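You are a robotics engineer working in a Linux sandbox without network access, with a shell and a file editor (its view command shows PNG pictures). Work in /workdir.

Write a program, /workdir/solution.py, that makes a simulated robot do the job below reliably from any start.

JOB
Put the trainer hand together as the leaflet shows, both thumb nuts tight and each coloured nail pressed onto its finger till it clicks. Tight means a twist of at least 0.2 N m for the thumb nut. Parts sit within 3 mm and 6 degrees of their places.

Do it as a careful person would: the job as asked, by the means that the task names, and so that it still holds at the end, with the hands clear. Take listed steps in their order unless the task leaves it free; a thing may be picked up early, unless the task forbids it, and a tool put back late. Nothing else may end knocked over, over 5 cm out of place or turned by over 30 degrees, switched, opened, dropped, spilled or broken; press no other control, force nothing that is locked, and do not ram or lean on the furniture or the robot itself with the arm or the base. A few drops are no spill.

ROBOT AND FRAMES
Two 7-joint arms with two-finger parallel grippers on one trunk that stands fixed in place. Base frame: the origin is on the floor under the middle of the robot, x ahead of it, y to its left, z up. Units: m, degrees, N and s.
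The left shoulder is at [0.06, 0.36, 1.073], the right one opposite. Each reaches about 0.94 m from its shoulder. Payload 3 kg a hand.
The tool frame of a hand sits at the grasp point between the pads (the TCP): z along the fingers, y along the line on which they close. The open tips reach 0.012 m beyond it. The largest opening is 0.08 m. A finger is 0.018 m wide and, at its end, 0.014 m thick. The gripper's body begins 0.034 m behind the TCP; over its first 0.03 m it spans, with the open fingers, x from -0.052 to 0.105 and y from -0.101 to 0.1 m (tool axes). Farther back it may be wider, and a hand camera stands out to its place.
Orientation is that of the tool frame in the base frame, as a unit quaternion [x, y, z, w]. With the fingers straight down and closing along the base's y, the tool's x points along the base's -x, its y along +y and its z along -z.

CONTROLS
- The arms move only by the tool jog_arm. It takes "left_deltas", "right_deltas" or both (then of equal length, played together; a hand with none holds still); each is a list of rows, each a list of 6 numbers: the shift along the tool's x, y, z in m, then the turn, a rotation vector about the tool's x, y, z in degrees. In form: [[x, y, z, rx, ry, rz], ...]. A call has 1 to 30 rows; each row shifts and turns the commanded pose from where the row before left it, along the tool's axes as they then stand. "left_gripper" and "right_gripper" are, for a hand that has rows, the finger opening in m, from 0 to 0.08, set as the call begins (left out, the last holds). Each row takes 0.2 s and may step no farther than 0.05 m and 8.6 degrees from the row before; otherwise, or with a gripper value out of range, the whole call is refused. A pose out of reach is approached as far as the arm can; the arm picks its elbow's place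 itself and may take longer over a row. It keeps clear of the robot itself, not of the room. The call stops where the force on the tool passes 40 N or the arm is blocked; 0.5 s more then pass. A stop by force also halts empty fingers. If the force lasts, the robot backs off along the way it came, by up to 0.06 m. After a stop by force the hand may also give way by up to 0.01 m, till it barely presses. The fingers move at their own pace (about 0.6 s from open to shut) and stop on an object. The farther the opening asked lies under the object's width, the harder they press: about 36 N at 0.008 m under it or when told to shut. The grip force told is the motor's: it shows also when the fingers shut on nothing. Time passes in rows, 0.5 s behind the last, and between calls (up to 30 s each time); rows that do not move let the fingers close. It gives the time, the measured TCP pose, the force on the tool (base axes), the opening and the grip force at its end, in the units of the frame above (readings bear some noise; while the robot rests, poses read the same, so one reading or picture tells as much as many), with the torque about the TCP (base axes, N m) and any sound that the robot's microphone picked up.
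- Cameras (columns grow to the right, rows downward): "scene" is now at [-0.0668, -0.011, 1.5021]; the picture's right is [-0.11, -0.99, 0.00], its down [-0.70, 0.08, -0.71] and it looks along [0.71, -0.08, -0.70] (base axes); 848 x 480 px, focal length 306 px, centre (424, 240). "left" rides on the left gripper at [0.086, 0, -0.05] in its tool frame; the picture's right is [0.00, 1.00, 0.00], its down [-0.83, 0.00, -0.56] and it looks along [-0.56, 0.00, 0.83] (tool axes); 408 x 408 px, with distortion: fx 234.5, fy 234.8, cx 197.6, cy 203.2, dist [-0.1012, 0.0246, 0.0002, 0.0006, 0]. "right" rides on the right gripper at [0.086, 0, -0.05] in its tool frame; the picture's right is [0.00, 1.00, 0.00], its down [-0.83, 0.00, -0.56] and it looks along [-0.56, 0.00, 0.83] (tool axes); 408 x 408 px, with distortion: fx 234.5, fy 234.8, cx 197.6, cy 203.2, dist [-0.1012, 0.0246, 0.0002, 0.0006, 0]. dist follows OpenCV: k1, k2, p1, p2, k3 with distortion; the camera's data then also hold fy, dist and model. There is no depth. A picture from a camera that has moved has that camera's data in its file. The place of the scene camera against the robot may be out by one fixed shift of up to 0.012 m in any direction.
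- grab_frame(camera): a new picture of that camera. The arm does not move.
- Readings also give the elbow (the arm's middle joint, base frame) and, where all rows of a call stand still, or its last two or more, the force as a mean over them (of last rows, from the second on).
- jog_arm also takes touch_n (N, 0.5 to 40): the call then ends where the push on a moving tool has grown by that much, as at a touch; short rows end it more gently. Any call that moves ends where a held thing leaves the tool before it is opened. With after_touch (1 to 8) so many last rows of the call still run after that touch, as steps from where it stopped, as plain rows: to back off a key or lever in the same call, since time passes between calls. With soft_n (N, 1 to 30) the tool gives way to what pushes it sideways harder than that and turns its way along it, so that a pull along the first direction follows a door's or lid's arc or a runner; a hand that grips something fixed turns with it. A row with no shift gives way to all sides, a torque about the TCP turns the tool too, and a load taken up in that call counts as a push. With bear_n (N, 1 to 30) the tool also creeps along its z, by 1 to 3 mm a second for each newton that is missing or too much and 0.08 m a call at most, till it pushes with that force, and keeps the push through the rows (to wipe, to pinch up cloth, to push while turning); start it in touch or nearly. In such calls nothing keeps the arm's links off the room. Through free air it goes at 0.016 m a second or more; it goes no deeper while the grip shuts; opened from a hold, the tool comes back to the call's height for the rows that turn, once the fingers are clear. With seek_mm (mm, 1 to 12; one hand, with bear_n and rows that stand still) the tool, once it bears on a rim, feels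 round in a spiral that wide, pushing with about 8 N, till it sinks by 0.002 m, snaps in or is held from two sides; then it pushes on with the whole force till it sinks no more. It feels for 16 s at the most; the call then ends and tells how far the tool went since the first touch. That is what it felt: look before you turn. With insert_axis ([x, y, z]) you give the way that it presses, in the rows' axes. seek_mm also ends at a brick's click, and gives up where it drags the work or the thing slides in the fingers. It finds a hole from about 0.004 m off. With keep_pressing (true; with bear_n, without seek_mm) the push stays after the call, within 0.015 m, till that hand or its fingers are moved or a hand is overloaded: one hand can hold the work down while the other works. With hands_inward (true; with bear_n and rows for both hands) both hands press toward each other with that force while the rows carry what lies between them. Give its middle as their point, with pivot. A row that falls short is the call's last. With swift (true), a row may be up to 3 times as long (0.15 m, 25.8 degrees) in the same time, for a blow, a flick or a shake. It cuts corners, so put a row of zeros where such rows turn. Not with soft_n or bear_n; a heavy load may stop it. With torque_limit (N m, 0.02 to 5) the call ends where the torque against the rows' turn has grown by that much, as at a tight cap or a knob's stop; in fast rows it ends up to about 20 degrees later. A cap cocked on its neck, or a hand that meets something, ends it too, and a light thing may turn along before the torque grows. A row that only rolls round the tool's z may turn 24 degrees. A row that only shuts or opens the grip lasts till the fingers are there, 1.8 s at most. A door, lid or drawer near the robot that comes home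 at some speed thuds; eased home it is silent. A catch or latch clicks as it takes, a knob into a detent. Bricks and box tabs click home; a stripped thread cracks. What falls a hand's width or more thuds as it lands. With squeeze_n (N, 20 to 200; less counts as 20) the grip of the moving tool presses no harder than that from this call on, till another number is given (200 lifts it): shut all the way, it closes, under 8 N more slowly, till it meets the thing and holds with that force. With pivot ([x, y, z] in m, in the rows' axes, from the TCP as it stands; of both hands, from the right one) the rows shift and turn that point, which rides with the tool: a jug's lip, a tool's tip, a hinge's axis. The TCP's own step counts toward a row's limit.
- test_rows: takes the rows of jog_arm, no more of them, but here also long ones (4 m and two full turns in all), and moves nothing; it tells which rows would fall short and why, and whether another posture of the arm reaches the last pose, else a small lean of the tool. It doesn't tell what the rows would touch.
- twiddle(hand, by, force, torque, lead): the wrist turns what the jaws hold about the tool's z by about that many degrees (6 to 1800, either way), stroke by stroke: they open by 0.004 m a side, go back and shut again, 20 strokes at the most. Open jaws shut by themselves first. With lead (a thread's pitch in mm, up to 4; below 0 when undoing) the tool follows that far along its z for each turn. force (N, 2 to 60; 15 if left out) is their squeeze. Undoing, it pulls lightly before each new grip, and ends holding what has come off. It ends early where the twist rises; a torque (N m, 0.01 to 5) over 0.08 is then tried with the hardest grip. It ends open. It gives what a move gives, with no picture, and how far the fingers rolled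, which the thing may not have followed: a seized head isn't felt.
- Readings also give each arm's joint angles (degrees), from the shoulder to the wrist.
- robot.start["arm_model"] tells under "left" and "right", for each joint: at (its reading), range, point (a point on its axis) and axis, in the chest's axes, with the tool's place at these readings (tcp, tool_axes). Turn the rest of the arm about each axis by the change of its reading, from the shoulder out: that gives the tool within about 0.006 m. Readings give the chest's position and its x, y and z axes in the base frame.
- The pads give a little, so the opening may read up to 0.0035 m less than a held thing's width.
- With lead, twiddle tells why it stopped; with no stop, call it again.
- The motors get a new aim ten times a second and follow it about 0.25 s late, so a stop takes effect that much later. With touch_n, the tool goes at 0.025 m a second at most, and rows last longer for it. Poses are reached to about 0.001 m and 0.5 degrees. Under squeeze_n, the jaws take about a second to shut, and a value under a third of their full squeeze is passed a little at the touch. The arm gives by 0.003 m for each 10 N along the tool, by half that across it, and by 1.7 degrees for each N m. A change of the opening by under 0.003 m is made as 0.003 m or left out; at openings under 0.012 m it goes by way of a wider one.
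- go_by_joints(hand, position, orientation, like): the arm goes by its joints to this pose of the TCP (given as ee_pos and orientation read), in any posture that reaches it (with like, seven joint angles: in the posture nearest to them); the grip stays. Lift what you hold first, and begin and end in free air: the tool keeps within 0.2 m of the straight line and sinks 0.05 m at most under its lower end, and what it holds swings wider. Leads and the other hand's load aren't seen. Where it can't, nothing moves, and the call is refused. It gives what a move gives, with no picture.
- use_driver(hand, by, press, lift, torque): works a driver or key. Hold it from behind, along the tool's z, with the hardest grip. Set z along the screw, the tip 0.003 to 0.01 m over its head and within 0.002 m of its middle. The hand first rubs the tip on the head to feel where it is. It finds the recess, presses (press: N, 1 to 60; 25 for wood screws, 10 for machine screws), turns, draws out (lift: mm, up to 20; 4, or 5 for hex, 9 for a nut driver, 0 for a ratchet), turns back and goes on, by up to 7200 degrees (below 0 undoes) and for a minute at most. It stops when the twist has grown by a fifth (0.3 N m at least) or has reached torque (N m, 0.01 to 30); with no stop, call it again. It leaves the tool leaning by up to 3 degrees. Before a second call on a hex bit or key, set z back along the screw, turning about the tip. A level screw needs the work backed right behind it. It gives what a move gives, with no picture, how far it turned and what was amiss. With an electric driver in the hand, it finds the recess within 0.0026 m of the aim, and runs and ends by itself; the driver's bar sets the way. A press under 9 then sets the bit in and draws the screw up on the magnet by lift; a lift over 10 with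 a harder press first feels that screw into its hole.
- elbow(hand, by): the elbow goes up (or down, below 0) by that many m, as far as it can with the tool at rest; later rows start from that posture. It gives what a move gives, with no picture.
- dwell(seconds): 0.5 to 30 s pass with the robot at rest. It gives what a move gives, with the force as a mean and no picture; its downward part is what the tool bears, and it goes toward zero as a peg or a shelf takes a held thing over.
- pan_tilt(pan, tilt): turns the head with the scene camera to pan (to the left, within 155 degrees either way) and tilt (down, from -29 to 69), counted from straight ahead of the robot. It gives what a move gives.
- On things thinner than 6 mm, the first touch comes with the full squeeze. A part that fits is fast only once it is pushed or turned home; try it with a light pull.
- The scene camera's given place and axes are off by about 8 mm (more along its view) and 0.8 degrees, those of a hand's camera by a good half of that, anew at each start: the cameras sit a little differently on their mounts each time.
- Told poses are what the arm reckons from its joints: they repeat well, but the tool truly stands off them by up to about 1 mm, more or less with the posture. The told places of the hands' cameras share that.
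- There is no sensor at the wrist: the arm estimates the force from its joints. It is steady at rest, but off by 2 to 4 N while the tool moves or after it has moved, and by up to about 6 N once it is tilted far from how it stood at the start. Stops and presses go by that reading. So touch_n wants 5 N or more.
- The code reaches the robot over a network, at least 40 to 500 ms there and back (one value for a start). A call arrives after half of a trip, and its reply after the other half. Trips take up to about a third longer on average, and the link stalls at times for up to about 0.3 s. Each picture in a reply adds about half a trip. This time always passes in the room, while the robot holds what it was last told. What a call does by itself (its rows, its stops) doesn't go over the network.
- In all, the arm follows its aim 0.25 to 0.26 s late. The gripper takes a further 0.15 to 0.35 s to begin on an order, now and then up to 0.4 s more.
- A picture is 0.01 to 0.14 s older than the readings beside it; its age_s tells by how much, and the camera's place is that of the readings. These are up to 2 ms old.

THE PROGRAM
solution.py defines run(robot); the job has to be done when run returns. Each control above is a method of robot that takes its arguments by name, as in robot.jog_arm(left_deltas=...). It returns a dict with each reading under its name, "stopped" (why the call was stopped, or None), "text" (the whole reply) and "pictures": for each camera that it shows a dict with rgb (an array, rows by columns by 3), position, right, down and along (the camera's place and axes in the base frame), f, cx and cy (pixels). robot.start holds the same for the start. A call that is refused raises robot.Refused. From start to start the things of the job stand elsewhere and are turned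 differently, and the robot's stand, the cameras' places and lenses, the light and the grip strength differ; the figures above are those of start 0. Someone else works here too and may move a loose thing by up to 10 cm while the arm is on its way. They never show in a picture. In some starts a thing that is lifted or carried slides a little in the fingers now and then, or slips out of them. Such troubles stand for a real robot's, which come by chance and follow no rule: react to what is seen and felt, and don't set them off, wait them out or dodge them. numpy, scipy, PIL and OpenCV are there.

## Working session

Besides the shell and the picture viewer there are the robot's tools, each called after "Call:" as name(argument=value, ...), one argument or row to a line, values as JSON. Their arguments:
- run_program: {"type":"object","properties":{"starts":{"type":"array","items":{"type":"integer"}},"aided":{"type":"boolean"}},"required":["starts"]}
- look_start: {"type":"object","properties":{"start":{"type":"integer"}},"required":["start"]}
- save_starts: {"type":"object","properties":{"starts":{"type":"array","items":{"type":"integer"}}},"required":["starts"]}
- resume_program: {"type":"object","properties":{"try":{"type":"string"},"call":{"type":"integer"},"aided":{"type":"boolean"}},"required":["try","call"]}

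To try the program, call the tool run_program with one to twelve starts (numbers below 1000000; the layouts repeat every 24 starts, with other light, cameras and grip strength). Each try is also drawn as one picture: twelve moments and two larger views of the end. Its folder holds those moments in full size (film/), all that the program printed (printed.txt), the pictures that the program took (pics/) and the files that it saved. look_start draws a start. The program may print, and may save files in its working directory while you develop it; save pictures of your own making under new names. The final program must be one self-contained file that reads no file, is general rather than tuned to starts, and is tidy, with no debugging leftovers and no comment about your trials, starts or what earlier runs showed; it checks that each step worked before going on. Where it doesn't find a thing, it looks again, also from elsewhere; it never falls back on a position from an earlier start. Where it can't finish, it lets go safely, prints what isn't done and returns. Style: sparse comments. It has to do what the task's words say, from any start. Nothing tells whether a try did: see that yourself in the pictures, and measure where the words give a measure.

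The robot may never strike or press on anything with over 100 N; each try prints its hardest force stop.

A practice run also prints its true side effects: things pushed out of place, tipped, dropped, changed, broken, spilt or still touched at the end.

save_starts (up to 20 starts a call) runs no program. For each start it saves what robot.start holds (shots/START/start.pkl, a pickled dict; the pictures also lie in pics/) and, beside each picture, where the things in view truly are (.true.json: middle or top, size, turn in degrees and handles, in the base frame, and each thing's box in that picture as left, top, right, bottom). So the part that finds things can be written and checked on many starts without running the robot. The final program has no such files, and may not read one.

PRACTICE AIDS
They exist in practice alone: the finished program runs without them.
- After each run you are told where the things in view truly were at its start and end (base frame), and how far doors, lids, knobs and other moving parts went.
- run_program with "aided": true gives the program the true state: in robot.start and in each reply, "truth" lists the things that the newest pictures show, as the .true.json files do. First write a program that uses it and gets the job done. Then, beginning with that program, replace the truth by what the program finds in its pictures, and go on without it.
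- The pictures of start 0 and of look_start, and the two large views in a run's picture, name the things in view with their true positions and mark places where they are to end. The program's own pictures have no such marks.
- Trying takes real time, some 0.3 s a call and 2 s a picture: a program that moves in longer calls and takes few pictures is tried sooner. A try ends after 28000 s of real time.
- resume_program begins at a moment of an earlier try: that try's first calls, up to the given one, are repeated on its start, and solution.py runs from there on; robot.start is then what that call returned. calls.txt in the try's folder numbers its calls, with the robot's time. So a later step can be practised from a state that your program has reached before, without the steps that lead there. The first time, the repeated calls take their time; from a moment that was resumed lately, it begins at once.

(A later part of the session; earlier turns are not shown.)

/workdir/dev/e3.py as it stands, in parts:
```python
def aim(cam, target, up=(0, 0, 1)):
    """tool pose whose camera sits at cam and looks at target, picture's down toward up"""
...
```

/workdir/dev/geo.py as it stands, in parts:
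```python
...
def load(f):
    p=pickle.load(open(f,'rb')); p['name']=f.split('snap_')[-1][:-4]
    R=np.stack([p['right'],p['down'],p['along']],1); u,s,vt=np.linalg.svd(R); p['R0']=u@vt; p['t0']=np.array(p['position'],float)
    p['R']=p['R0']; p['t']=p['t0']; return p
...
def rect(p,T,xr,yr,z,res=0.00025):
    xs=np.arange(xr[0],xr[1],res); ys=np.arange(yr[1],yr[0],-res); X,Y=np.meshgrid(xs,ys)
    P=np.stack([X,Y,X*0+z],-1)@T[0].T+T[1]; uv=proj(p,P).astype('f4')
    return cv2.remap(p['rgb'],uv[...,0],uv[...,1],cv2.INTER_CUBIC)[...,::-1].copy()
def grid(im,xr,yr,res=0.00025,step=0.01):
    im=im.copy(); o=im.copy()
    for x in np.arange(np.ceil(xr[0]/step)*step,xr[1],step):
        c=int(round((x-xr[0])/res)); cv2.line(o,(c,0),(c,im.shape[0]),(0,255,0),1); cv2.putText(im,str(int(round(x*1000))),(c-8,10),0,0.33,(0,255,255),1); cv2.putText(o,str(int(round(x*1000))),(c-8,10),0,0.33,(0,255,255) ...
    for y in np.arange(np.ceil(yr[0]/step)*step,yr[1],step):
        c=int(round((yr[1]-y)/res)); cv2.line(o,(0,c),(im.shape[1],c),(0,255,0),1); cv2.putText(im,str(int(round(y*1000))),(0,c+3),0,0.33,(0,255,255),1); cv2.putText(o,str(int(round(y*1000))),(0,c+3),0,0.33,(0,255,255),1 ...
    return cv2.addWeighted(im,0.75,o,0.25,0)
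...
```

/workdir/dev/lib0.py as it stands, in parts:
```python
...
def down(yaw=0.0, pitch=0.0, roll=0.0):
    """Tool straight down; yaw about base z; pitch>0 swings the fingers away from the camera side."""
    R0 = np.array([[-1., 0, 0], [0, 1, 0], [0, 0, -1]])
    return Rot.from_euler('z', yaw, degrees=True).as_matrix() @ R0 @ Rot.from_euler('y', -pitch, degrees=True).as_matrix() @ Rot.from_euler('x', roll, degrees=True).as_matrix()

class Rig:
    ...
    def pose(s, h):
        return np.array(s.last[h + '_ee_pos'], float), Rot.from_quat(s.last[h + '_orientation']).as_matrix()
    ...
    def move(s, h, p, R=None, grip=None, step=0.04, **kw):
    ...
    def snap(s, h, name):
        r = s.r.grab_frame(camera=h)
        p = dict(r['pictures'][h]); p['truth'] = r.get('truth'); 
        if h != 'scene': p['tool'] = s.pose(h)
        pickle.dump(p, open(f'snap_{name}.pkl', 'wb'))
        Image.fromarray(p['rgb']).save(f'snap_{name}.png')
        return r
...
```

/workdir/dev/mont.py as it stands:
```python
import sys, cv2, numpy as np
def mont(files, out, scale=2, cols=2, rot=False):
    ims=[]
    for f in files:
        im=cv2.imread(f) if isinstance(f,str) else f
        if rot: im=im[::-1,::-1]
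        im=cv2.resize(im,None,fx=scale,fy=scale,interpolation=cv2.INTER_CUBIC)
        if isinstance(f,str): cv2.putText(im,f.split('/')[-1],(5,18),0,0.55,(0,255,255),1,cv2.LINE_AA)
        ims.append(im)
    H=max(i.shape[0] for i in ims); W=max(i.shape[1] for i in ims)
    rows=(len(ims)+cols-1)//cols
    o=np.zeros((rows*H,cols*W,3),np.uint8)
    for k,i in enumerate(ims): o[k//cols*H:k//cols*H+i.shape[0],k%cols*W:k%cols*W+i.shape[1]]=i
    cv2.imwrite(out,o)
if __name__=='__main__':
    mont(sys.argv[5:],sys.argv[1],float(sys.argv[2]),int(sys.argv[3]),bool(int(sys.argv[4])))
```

```bash
cd /workdir; R=runs/006_start0; head -52 $R/printed.txt | sed 's/pics \[\]//' | cut -c1-150; python3 dev/mont.py pics/a.png 1.2 3 1 $R/snap_{grip0,grip1,grip2,own0,own18,own55}.png
```

```text
right to [ 0.68 -0.2   0.85] err [0.1 0.8 0.9] ang 0.16 F [-2.2, 0.7, -0.4] gap 0.08 t 2.2 
[0, 0, 0] [ 0.4 -0.4  0.6] [ 0.   -0.11 -0.11] [-1.9, 1.1, -0.8] 3.1
[0, 0, 0] [ 0.4 -0.4  0.5] [ 0.   -0.11 -0.11] [-1.7, 1.0, -0.5] 3.9
[0, 0, 0] [ 0.4 -0.4  0.5] [ 0.   -0.11 -0.11] [-1.5, 1.1, -0.4] 4.8
[0.3, 0, 0] [ 0.1 -0.4  0.5] [ 0.   -0.11 -0.11] [-1.4, 1.1, -0.4] 5.7
[0.3, 0, 0] [-0.2 -0.4  0.5] [ 0.   -0.11 -0.11] [-1.5, 1.2, -0.7] 6.5
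[0.3, 0, 0] [0.5 0.1 0.6] [-0.   -0.11  0.  ] [-0.8, 0.2, -0.7] 7.4
[0.3, 0, 0] [0.1 0.1 0.5] [-0.   -0.11  0.  ] [-0.6, 0.3, -0.6] 8.3
[-0.3, 0, 0] [0.4 0.1 0.5] [-0.   -0.11  0.  ] [-0.9, 0.0, -0.6] 9.1
[-0.3, 0, 0] [0.7 0.1 0.5] [-0.   -0.11  0.  ] [-0.7, 0.1, -0.7] 10.0
[-0.3, 0, 0] [-0.  -0.1  0.6] [-0.   -0.11  0.  ] [-0.5, 1.4, 0.6] 10.8
[-0.3, 0, 0] [ 0.4 -0.1  0.6] [-0.   -0.11  0.  ] [-0.5, 1.5, 0.4] 11.7
[0, 0.5, 0] [ 0.4 -0.5  0.6] [-0.   -0.11  0.  ] [-0.5, 1.5, 0.6] 12.5
[0, 0.5, 0] [ 0.2 -0.2  0.4] [-0.   -0.11  0.  ] [-0.4, 0.7, 0.0] 13.4
[0, 0.5, 0] [ 0.3 -0.9  0.6] [-0.   -0.11  0.  ] [-0.6, 0.8, -0.1] 14.2
[0, -0.5, 0] [ 0.3 -0.3  0.5] [-0.   -0.11  0.  ] [-0.5, 0.7, 0.1] 15.1
[0, -0.5, 0] [ 0.4 -0.8  0.8] [-0.   -0.11  0.  ] [-1.0, 1.2, 0.6] 16.0
[0, -0.5, 0] [ 0.4 -0.2  0.7] [-0.   -0.11  0.  ] [-1.3, 1.3, 0.2] 16.9
[0, 0, 5] [ 0.09 -0.    0.1 ] [-0.   -0.11  0.  ] [-2.0, -0.1, 2.2] 17.7
[0, 0, 5] [ 0.48 -0.    0.4 ] [-0.   -0.11  0.  ] [-0.6, -0.3, 0.4] 18.6
[0, 0, 5] [ 0.07 -0.1   0.4 ] [-0.   -0.11  0.  ] [-0.2, 1.5, 0.6] 19.5
[0, 0, -15] [ 0.8 -0.3  0.7] [-0.   -0.11  0.  ] [-0.8, -1.0, -0.3] 20.4
[0, 0, 0] [ 0.5 -0.2  0.3] [-0.   -0.11  0.  ] [-1.0, -0.2, 0.4] 21.2
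[0, 0, 0] [ 0.6 -0.2  0.3] [-0.   -0.11  0.  ] [-1.3, -0.4, 0.3] 22.1
[20, 0, 0] [-0.   -0.64  0.74] [-0.   -0.23  0.  ] [1.5, 0.3, 0.3] 22.9
[-20, 0, 0] [ 0.5 -0.3  0. ] [-0.   -0.11  0.  ] [-0.9, 0.4, 1.7] 23.8
[0, 20, 0] [-0.06 -0.2  -0.  ] [ 0.11 -0.11  0.  ] [-1.4, 0.6, 0.5] 24.6
[0, -20, 0] [ 0.8 -0.6  0.6] [-0.11 -0.11 -0.  ] [0.4, 1.6, 1.1] 25.6
dwell [ 0.8 -0.1  0.4] [-0.   -0.11  0.  ] [0.4, 1.8, 1.2]
dwell [ 0.8 -0.1  0.4] [-0.   -0.11  0.  ] [0.6, 1.7, 1.1]
dwell [ 0.8 -0.2  0.4] [-0.   -0.11  0.  ] [0.6, 2.1, 1.0]
left to [0.6  0.25 0.98] err [-0.3  0.4  0.3] ang 0.16 F [1.0, -0.2, 0.9] gap 0.08 t 32.1 
left to [0.62 0.08 1.01] err [-0.2 -0.8 -0.2] ang 0.34 F [2.7, 2.0, -0.4] gap 0.08 t 35.5 
right to [ 0.62 -0.07  0.95] err [-0.8 -0.1  0.1] ang 0.0 F [-0.5, 1.0, 0.2] gap 0.08 t 37.4 
right to [ 0.62 -0.07  0.95] err [ 1.5 -0.4  0.3] ang 0.48 F [0.2, 0.6, 1.1] gap 0.08 t 40.8 
right to [ 0.62 -0.07  0.95] err [-0.8  1.2  0.3] ang 0.57 F [-1.7, 0.6, -0.4] gap 0.08 t 47.2 
right to [ 0.62 -0.07  0.95] err [ 0.6 -0.8  0.3] ang 0.41 F [0.2, 0.7, -0.2] gap 0.0204 t 49.6 
right to [ 0.62 -0.07  0.95] err [ 0.5 -2.1 -0.4] ang 83.84 F [-0.7, 0.2, 0.9] gap 0.0204 t 51.3 
right to [ 0.62 -0.07  0.95] err [ 0.2  0.  -0.3] ang 0.0 F [-0.8, 0.1, -0.4] gap 0.0 t 52.9 
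right to [ 0.62 -0.07  0.95] err [ 0.  -0.1  0. ] ang 0.0 F [-0.7, 0.1, -0.4] gap 0.018 t 55.7 
right to [ 0.62 -0.07  0.95] err [0. 0. 0.] ang 0.11 F [-0.6, 0.4, -0.4] gap 0.03 t 58.4 
right to [ 0.62 -0.07  0.95] err [0. 0. 0.] ang 0.0 F [-0.6, 0.0, -0.6] gap 0.055 t 61.2 
left to [0.62 0.01 0.99] err [1.5 4.9 1.7] ang 0.42 F [1.5, 11.0, 4.4] gap 0.08 t 64.0 
right to [ 0.79 -0.28  0.86] err [-166.2  202.4   87. ] ang 85.0 F [0.5, -6.0, -4.6] gap 0.035 t 65.3 
right to [ 0.79 -0.28  0.77] err [-166.2  202.4  178.5] ang 85.0 F [0.7, -6.1, -4.5] gap 0.035 t 66.2 
right to [ 0.79 -0.28  0.77] err [-166.2  202.4  178.5] ang 85.0 F [0.4, -6.3, -4.5] gap 0.035 t 67.1 
right to [ 0.79 -0.28  0.77] err [-166.7  202.2  178.5] ang 85.09 F [1.3, -7.6, -5.0] gap 0.0 t 68.4 
0.0 27.8
right to [ 0.79 -0.28  0.9 ] err [-166.7  202.2   46.9] ang 85.09 F [1.4, -7.7, -4.9] gap 0.0 t 70.4 
right to [ 0.62 -0.07  0.95] err [ 1.3 -5.8 -3.1] ang 84.09 F [1.2, -7.7, -5.0] gap 0.0 t 71.6 
right to [ 0.62 -0.07  0.95] err [ 1.3 -5.8 -3.1] ang 174.09 F [1.1, -7.8, -5.0] gap 0.0 t 72.9 
right to [ 0.62 -0.07  0.95] err [ 1.3 -5.8 -3.1] ang 174.96 F [1.4, -7.6, -4.8] gap 0.0 t 74.1 
```

View /workdir/pics/a.png

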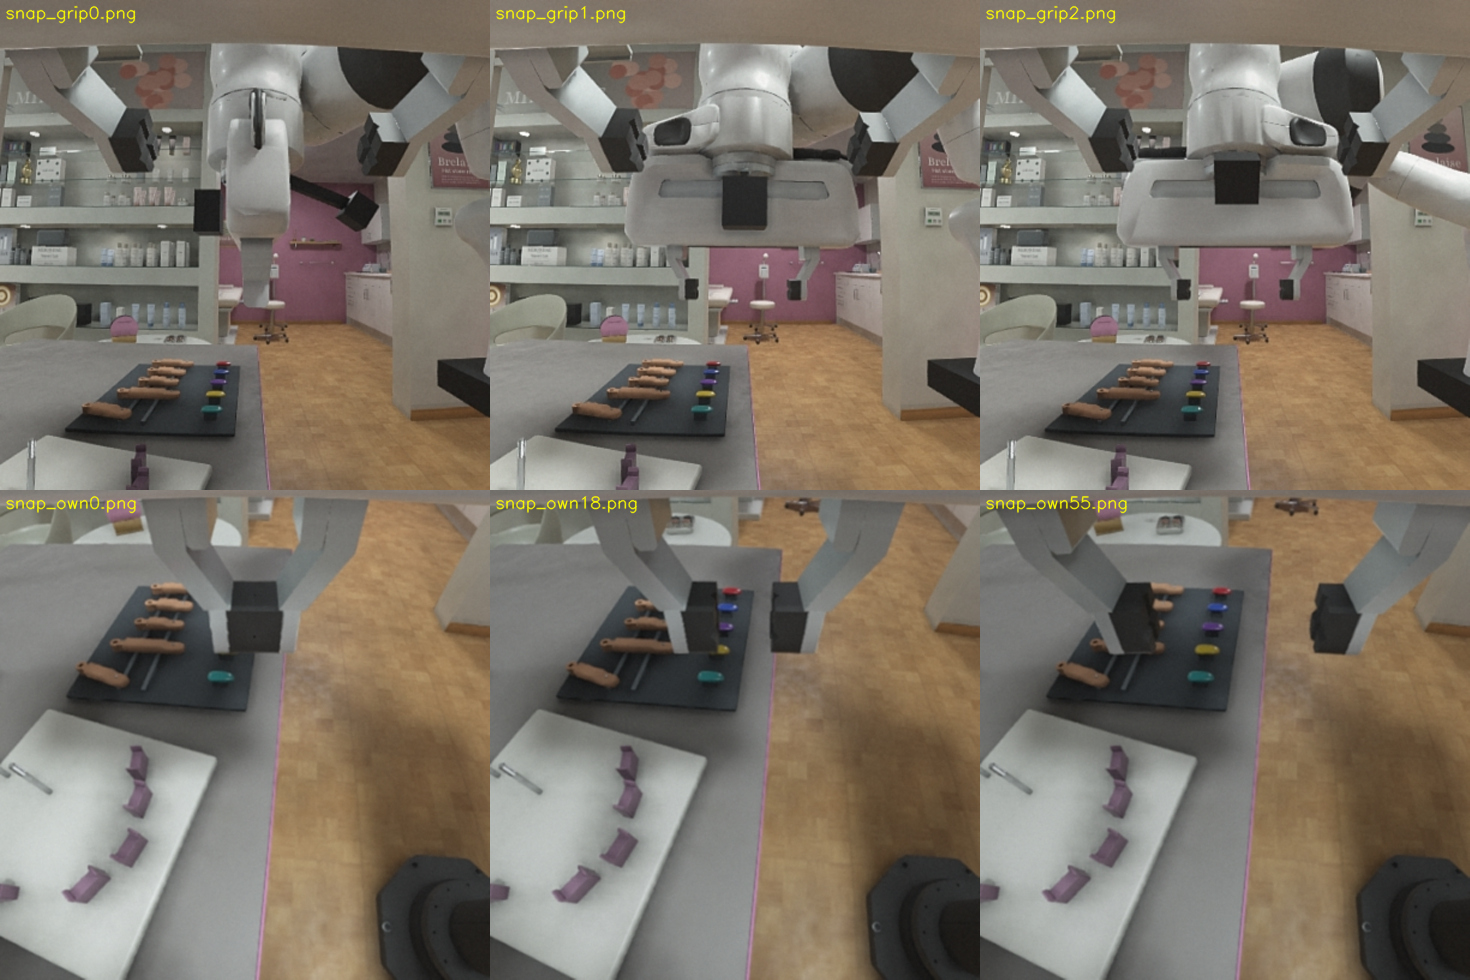

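```bash
cd /workdir; python3 - <<'E'
s=open('dev/e3.py').read()
a=s[:s.index('def run')]
open('dev/lib0.py','a').write('\n'+a)
E
cat > dev/e4.py <<'E'
def run(robot):
    g = Rig(robot); h = 'right'
    def show(tag, poses, grip=None):
        for k, (yaw, pitch, roll) in enumerate(poses):
            g.move(h, [0.62, -0.12, 0.95], down(yaw, pitch, roll), grip=grip)
            r = g.snap('left', f'{tag}{k}')
            pickle.dump(g.pose(h), open(f'tool_{tag}{k}.pkl', 'wb'))
    g.move('left', [0.6, 0.25, 0.98], down())
    g.move('left', *aim(np.array([0.62, 0.08, 0.93]), [0.62, -0.12, 0.93]))
    for tag, P, z in (('fin', [0.788, -0.278], 0.7685), ('thumb', [0.788, -0.378], 0.7685), ('nail', [0.678, -0.28], 0.772)):
        g.move(h, P + [0.92], down(1), grip=0.035)
        g.move(h, P + [z + 0.01], down(1)); g.move(h, P + [z], down(1))
        r = g.move(h, P + [z], down(1), grip=0.0); g.last = robot.dwell(seconds=0.5); print(g.last['right_finger_gap'], g.last['right_grasp_force'])
        g.move(h, P + [0.9], down(1)); g.snap(h, tag + 'own')
        g.move(h, [0.62, -0.25, 0.95], down(0))
        show(tag, [(0, 0, 0), (0, 0, -35), (90, 0, 0), (90, 70, 0)])
        g.move(h, [0.62, -0.25, 0.95], down(90, 70))
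        g.snap(h, tag + 'own2')
        g.move(h, P + [0.92], down(1))
        g.move(h, P + [z + 0.01], down(1)); g.move(h, P + [z + 0.001], down(1)); g.move(h, P + [z + 0.001], down(1), grip=0.035); g.move(h, P + [0.92], down(1))
E
cat dev/lib0.py dev/e4.py > solution.py
```

```text
(no output)
```

Call:
run_program(
  starts=[0],
)

```text
start 0: the program ran to its end; ended at 98 s after 71 calls; force stops 2, the hardest at 124 N; side effects: none; picture: runs/007_start0/film.png
truly, at the start (base frame, m): trainer hand base middle [0.79, -0.049, 0.777], turned -101.0 degrees; hand cushion middle [0.88, 0.118, 0.76], turned -90.0 degrees; trainer palm middle [0.878, 0.207, 0.766], turned -90.0 degrees; trainer hand back middle [0.878, 0.308, 0.76], turned -90.0 degrees; wrist cuff middle [0.715, 0.314, 0.755], turned 169.0 degrees; trainer thumb middle [0.788, -0.378, 0.762], turned -89.0 degrees; trainer medium finger middle [0.831, -0.223, 0.76], turned -110.0 degrees; trainer long finger middle [0.788, -0.278, 0.763], turned -89.0 degrees; trainer medium finger middle [0.789, -0.428, 0.763], turned -89.0 degrees; trainer short finger middle [0.787, -0.328, 0.762], turned -89.0 degrees; thumb nut middle [0.724, 0.145, 0.755], turned -45.0 degrees; thumb nut middle [0.789, 0.288, 0.755], turned 94.0 degrees; purple trainer nail middle [0.679, -0.33, 0.763], turned -89.0 degrees; red trainer nail middle [0.68, -0.43, 0.763], turned -89.0 degrees; teal trainer nail middle [0.678, -0.23, 0.763], turned -89.0 degrees; yellow trainer nail middle [0.678, -0.28, 0.763], turned -89.0 degrees
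truly, at the end (base frame, m): trainer hand base middle [0.79, -0.049, 0.777], turned -101.0 degrees; trainer palm middle [0.878, 0.207, 0.766], turned -90.0 degrees; trainer hand back middle [0.878, 0.308, 0.76], turned -90.0 degrees; wrist cuff middle [0.715, 0.314, 0.755], turned 169.0 degrees; trainer thumb middle [0.793, -0.363, 0.763], turned -63.0 degrees; trainer medium finger middle [0.831, -0.223, 0.76], turned -110.0 degrees; trainer long finger middle [0.794, -0.273, 0.763], turned -75.0 degrees; trainer medium finger middle [0.789, -0.428, 0.763], turned -89.0 degrees; trainer short finger middle [0.787, -0.328, 0.762], turned -87.0 degrees; thumb nut middle [0.724, 0.145, 0.755], turned -45.0 degrees; thumb nut middle [0.789, 0.288, 0.755], turned 94.0 degrees; purple trainer nail middle [0.679, -0.33, 0.763], turned -89.0 degrees; red trainer nail middle [0.68, -0.43, 0.763], turned -89.0 degrees; teal trainer nail middle [0.678, -0.23, 0.763], turned -89.0 degrees; yellow trainer nail middle [0.678, -0.28, 0.763], turned -89.0 degrees; blue trainer nail middle [0.68, -0.38, 0.763], turned -89.0 degrees
s []
right to [ 0.62 -0.25  0.95] err [ 0.2  1.2 -0.7] ang 0.18 F [1.7, 0.8, -1.8] gap 0.0 t 58.7 pics []
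right to [ 0.788 -0.378  0.92 ] err [0.4 0.4 0.8] ang 0.19 F [-1.2, 1.4, -0.2] gap 0.0 t 62.6 pics []
right to [ 0.788  -0.378   0.7785] err [ 0.6 -1.4  3.1] ang 0.36 F [-2.4, 0.9, 8.5] gap 0.0 t 64.0 pics []
right to [ 0.788  -0.378   0.7695] err [ 2.3 -0.9 12.2] ang 0.59 F [-6.5, -1.0, 27.0] gap 0.0 t 64.9 pics []
stopped stopped in row 1 (right hand): the force on the tool passed its limit at 124 N (the readings are from after the stop); the commanded pose is now the measured one
right to [ 0.788  -0.378   0.7695] err [ 4.8  2.6 12.2] ang 1.06 F [-1.4, 3.7, 0.3] gap 0.0114 t 65.9 pics []
right to [ 0.788 -0.378  0.92 ] err [ 0.2 -2.3 -2. ] ang 0.93 F [-1.6, 1.6, 0.3] gap 0.0 t 68.1 pics []
right to [ 0.678 -0.28   0.92 ] err [-0.6 -0.8 -1.3] ang 0.35 F [-0.9, 1.0, -0.8] gap 0.035 t 69.5 pics []
right to [ 0.678 -0.28   0.782] err [0.7 1.4 0.7] ang 0.23 F [-1.3, 0.3, 1.2] gap 0.035 t 71.0 pics []
right to [ 0.678 -0.28   0.772] err [-0.6 -0.5 -0.6] ang 0.23 F [-1.2, 0.5, 1.1] gap 0.035 t 71.8 pics []
right to [ 0.678 -0.28   0.772] err [0.6 0.5 0.6] ang 0.35 F [-1.6, 0.0, 1.0] gap 0.0149 t 73.2 pics []
0.0149 36.0
right to [ 0.678 -0.28   0.9  ] err [-0.5  0.2  0. ] ang 0.23 F [-1.6, -0.3, -0.1] gap 0.0149 t 76.0 pics []
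right to [ 0.62 -0.25  0.95] err [ 0.7 -1.  -0.6] ang 0.38 F [0.1, 0.6, -0.3] gap 0.0149 t 77.7 pics []
right to [ 0.62 -0.12  0.95] err [ 0.5 -0.4  0.7] ang 0.34 F [0.7, -0.4, 1.3] gap 0.0149 t 79.2 pics []
right to [ 0.62 -0.12  0.95] err [-0.9  0.7  0.2] ang 0.6 F [0.0, 0.1, 0.5] gap 0.0149 t 81.2 pics []
right to [ 0.62 -0.12  0.95] err [ 0.4 -0.2 -0.4] ang 0.44 F [-0.9, 1.5, -0.2] gap 0.0149 t 84.6 pics []
right to [ 0.62 -0.12  0.95] err [0.5 0.  0.5] ang 0.37 F [2.1, 1.4, -0.4] gap 0.0149 t 87.4 pics []
right to [ 0.62 -0.25  0.95] err [ 0.3  0.3 -0.8] ang 0.42 F [0.2, 3.0, -1.3] gap 0.0149 t 89.2 pics []
right to [ 0.678 -0.28   0.92 ] err [-0.3 -0.5 -0.3] ang 0.36 F [0.9, 0.3, 0.3] gap 0.0149 t 93.0 pics []
right to [ 0.678 -0.28   0.782] err [0.6 0.6 0. ] ang 0.54 F [-0.1, -1.0, 1.8] gap 0.0149 t 94.5 pics []
right to [ 0.678 -0.28   0.773] err [-0.1 -0.3 -0.2] ang 0.44 F [2.2, 0.7, 0.2] gap 0.0149 t 95.3 pics []
right to [ 0.678 -0.28   0.773] err [ 0.   0.8 -0.4] ang 0.44 F [0.4, 0.6, 0.3] gap 0.0349 t 96.7 pics []
right to [ 0.678 -0.28   0.92 ] err [-0.1 -0.2  0.2] ang 0.33 F [0.0, -0.3, -0.2] gap 0.0349 t 98.1 pics []
```

```bash
cd /workdir; R=runs/007_start0; head -36 $R/printed.txt | sed 's/pics \[\]//' | cut -c1-150;  python3 dev/mont.py pics/a.png 1 4 1 $R/snap_{finown,fin0,fin1,fin3,thumbown,thumb0,thumb1,thumb3,nailown,nail0,nail1,nail3}.png
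```

```text
left to [0.6  0.25 0.98] err [0.  0.3 0.2] ang 0.2 F [2.0, -0.8, -0.4] gap 0.08 t 1.4 
left to [ 0.62   -0.0097  0.973 ] err [ 0.  -0.4 -0.6] ang 0.25 F [1.5, 1.5, -0.9] gap 0.08 t 4.7 
right to [ 0.788 -0.278  0.92 ] err [-0.3 -0.4  0.3] ang 0.37 F [-0.4, 0.4, 1.8] gap 0.0349 t 7.1 
right to [ 0.788  -0.278   0.7785] err [ 1.  -0.7 -0.2] ang 0.24 F [-0.6, -0.2, -0.8] gap 0.0349 t 8.6 
right to [ 0.788  -0.278   0.7685] err [ 0.4  1.  -0.2] ang 0.24 F [-2.2, 1.3, -0.6] gap 0.0349 t 9.5 
right to [ 0.788  -0.278   0.7685] err [-0.2 -0.3 -0.3] ang 0.35 F [0.3, 0.5, 1.3] gap 0.0168 t 10.8 
0.0168 36.6
right to [ 0.788 -0.278  0.9  ] err [ 0.  -0.2 -0.4] ang 0.2 F [-0.8, -0.2, -0.8] gap 0.0168 t 13.4 
right to [ 0.62 -0.25  0.95] err [-0.4 -0.4  0.2] ang 0.32 F [-2.2, 0.6, 0.7] gap 0.0168 t 15.6 
right to [ 0.62 -0.12  0.95] err [0.9 0.8 0.2] ang 0.26 F [-0.5, 0.4, -1.1] gap 0.0168 t 17.1 
right to [ 0.62 -0.12  0.95] err [-0.9 -0.3 -1. ] ang 0.37 F [0.9, -0.2, -1.6] gap 0.0168 t 19.2 
right to [ 0.62 -0.12  0.95] err [ 0.6 -0.3  1. ] ang 0.23 F [-0.2, 1.0, -1.3] gap 0.0168 t 22.8 
right to [ 0.62 -0.12  0.95] err [ 0.  -0.5  0.1] ang 0.32 F [1.9, -0.1, -0.5] gap 0.0168 t 25.7 
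right to [ 0.62 -0.25  0.95] err [-0.5  0.8 -0.1] ang 0.27 F [2.2, -1.2, 0.2] gap 0.0168 t 27.5 
right to [ 0.788 -0.278  0.92 ] err [ 0.8 -1.3  0.4] ang 0.14 F [-1.2, 0.6, 0.1] gap 0.0168 t 31.3 
stopped stopped in row 4 (right hand): the held thing left the tool; the commanded pose is now the measured one
right to [ 0.788  -0.278   0.7785] err [-0.2  1.1  3.3] ang 0.17 F [-0.8, 1.7, 1.8] gap 0.0 t 33.0 
right to [ 0.788  -0.278   0.7695] err [ 3.1  0.7 12.2] ang 0.59 F [-3.1, 1.8, 20.8] gap 0.0 t 33.9 
stopped stopped in row 1 (right hand): the force on the tool passed its limit at 50 N (the readings are from after the stop); the commanded pose is no
right to [ 0.788  -0.278   0.7695] err [ 4.   0.6 12.3] ang 0.46 F [-1.3, -0.6, 6.1] gap 0.0272 t 35.1 
right to [ 0.788 -0.278  0.92 ] err [-0.7 -0.1 -1.1] ang 0.17 F [-2.4, 1.4, -0.3] gap 0.0107 t 36.5 
right to [ 0.788 -0.378  0.92 ] err [0.2 0.7 0.3] ang 0.27 F [-1.0, 1.7, -1.2] gap 0.0347 t 37.8 
right to [ 0.788  -0.378   0.7785] err [-0.1 -0.5  0.9] ang 0.14 F [-1.5, 0.4, -1.2] gap 0.0347 t 39.2 
right to [ 0.788  -0.378   0.7685] err [-0.6 -0.2 -0.7] ang 0.18 F [0.1, 1.1, 0.5] gap 0.0347 t 40.1 
right to [ 0.788  -0.378   0.7685] err [-0.7  0.4  0.4] ang 0.35 F [0.3, 0.1, 1.0] gap 0.0198 t 41.5 
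0.0198 36.0
stopped stopped in row 4 (right hand): the held thing left the tool; the commanded pose is now the measured one
right to [ 0.788 -0.378  0.9  ] err [  0.5  -0.4 -23. ] ang 0.26 F [-1.3, 2.2, -0.1] gap 0.0 t 44.0 
right to [ 0.62 -0.25  0.95] err [-0.1  0.5 -0.4] ang 0.36 F [0.1, 0.6, -0.3] gap 0.0 t 46.4 
right to [ 0.62 -0.12  0.95] err [-0.6 -0.3  0.1] ang 0.32 F [-1.0, 1.9, -0.2] gap 0.0 t 47.9 
right to [ 0.62 -0.12  0.95] err [-0.1  0.4  0.5] ang 0.37 F [0.2, -0.4, -0.9] gap 0.0 t 49.8 
right to [ 0.62 -0.12  0.95] err [0.2 0.2 0. ] ang 0.41 F [-0.1, 0.6, 0.6] gap 0.0 t 53.4 
right to [ 0.62 -0.12  0.95] err [ 0.3 -0.1  0.9] ang 0.52 F [1.4, -1.1, -0.6] gap 0.0 t 56.2 
right to [ 0.62 -0.25  0.95] err [ 0.2  1.2 -0.7] ang 0.18 F [1.7, 0.8, -1.8] gap 0.0 t 58.7 
right to [ 0.788 -0.378  0.92 ] err [0.4 0.4 0.8] ang 0.19 F [-1.2, 1.4, -0.2] gap 0.0 t 62.6 
right to [ 0.788  -0.378   0.7785] err [ 0.6 -1.4  3.1] ang 0.36 F [-2.4, 0.9, 8.5] gap 0.0 t 64.0 
```

View /workdir/pics/a.png

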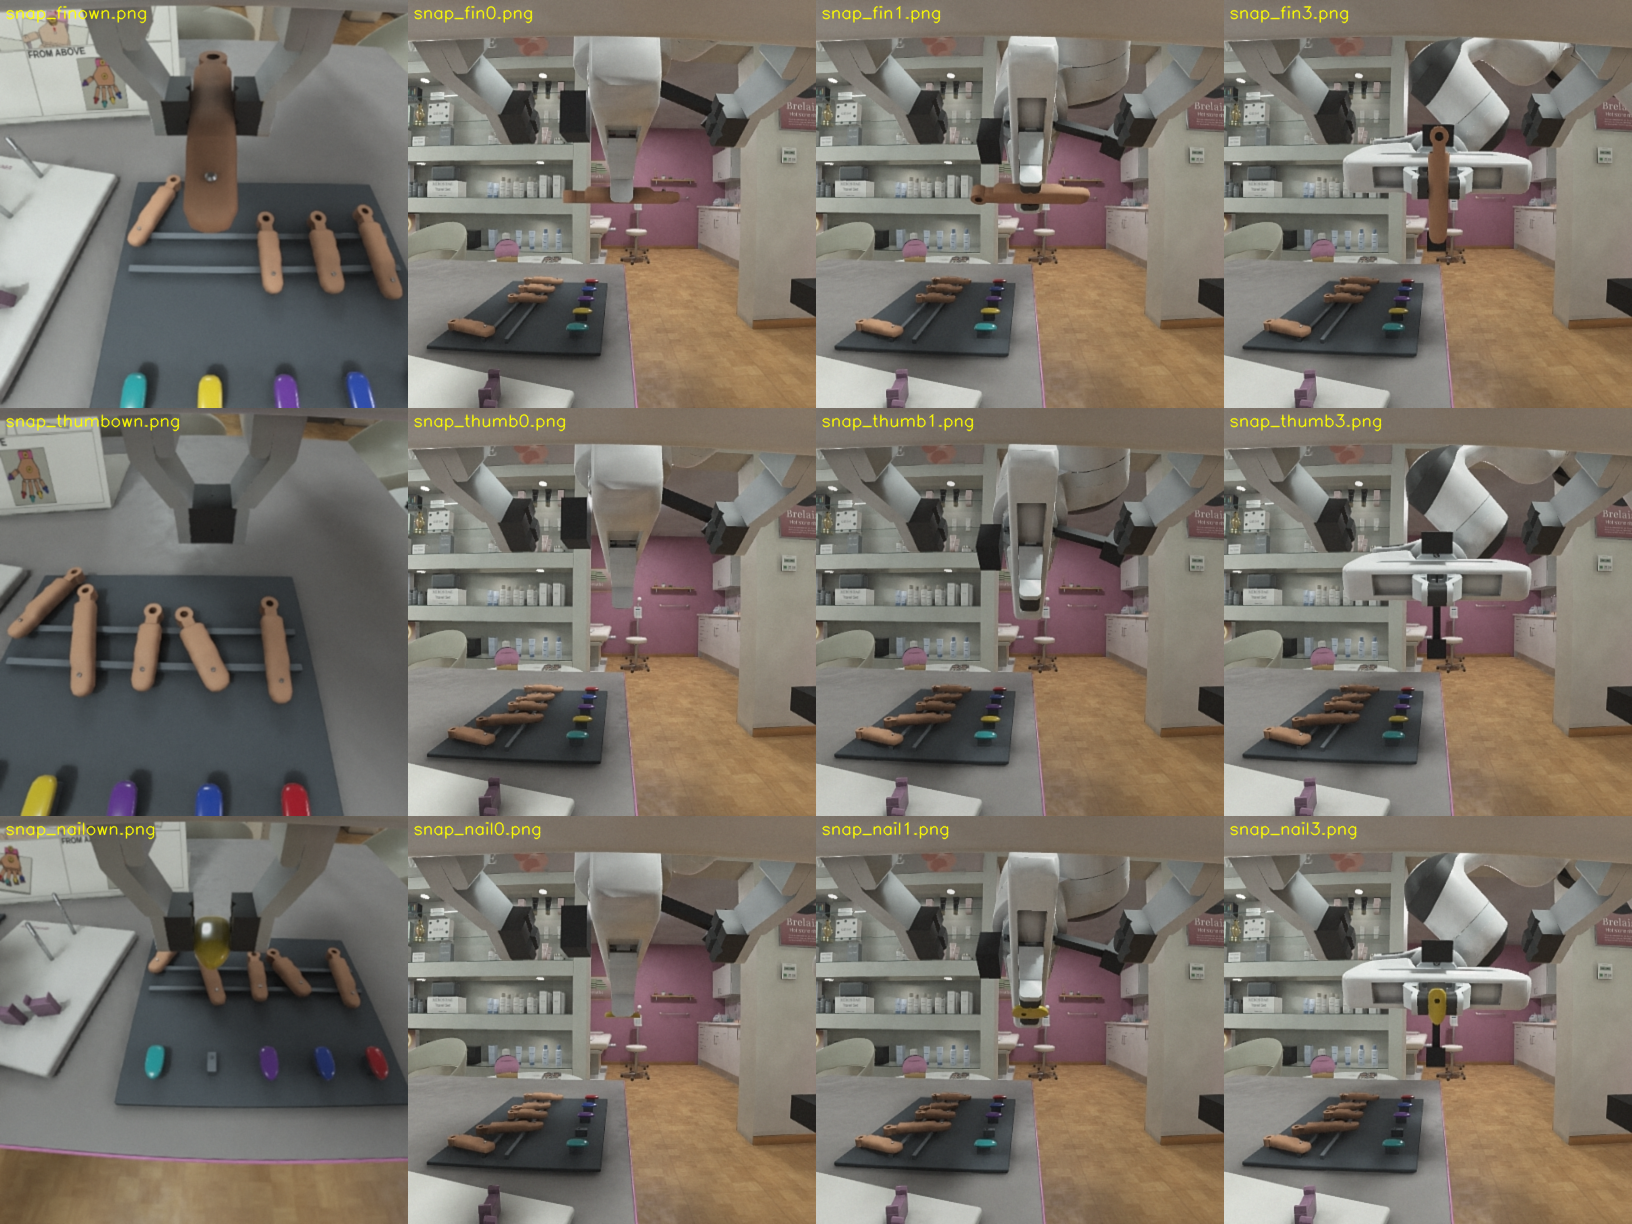

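```bash
cd /workdir/dev; cat > m3.py <<'E'
from geo import *
from mont import mont
def cal(p,h):
    m={'L':[2.47,3.68,-8.75,2.01,-6.55,-13.87],'R':[1.18,3.49,1.52,4.31,8.58,-8.05]}[h]; m=np.array(m)/1000
    p['R']=p['R0']@Rot.from_rotvec(m[3:]).as_matrix(); p['t']=p['t0']+p['R0']@m[:3]; return p
def sh(run,name,axes,xr,yr,z,res=0.00025,step=0.01):
    p=cal(load(f'../runs/{run}/snap_{name}.pkl'),'L'); tp,tR=pickle.load(open(f'../runs/{run}/tool_{name}.pkl','rb'))
    A=np.array(axes,float).T; A=np.c_[A,np.cross(A[:,0],A[:,1])]
    im=rect(p,(tR@A,tp),xr,yr,z,res); im=(255*(im/255.)**0.7).astype('u1')
    return grid(im,xr,yr,res,step)
r='007_start0'
a=[sh(r,'fin0',[[1,0,0],[0,0,-1]],(-.06,.06),(-.025,.015),0.003,0.00015,.005),sh(r,'fin3',[[1,0,0],[0,1,0]],(-.06,.06),(-.02,.02),0.008,0.00015,.005),
 sh(r,'nail0',[[1,0,0],[0,0,-1]],(-.06,.06),(-.025,.015),0.003,0.00015,.005),sh(r,'nail3',[[1,0,0],[0,1,0]],(-.06,.06),(-.02,.02),0.011,0.00015,.005)]
V=pickle.load(open('v5.pkl','rb'))
def T(x,y,z,yaw): return Rot.from_euler('z',yaw,degrees=True).as_matrix(),np.array([x,y,z])
def show(name,t,xr,yr,z,res=0.00015): return grid(rect(V[name],t,xr,yr,z,res),xr,yr,res,.005)
a+=[show('R6',T(.788,-.278,.755,181),(-.06,.06),(-.02,.02),0.013),show('R11',T(.788,-.378,.755,181),(-.06,.06),(-.02,.02),0.013),show('R11',T(.787,-.328,.755,181),(-.06,.06),(-.02,.02),0.013),show('R16',T(.678,-.28,.76,181),(-.06,.06),(-.02,.02),0.003)]
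mont(a,'../pics/a.png',1,2)
r='006_start0'
mont([sh(r,'grip0',[[1,0,0],[0,0,-1]],(-.07,.12),(-.02,.14),0.0,0.0004),sh(r,'grip1',[[0,1,0],[0,0,-1]],(-.12,.12),(-.02,.14),0.0,0.0004),sh(r,'shut0',[[0,1,0],[0,0,-1]],(-.04,.04),(-.02,.045),0.0,0.00016,.005)],'../pics/b.png',1,3)
E
python3 m3.py
```

```text
(no output)
```

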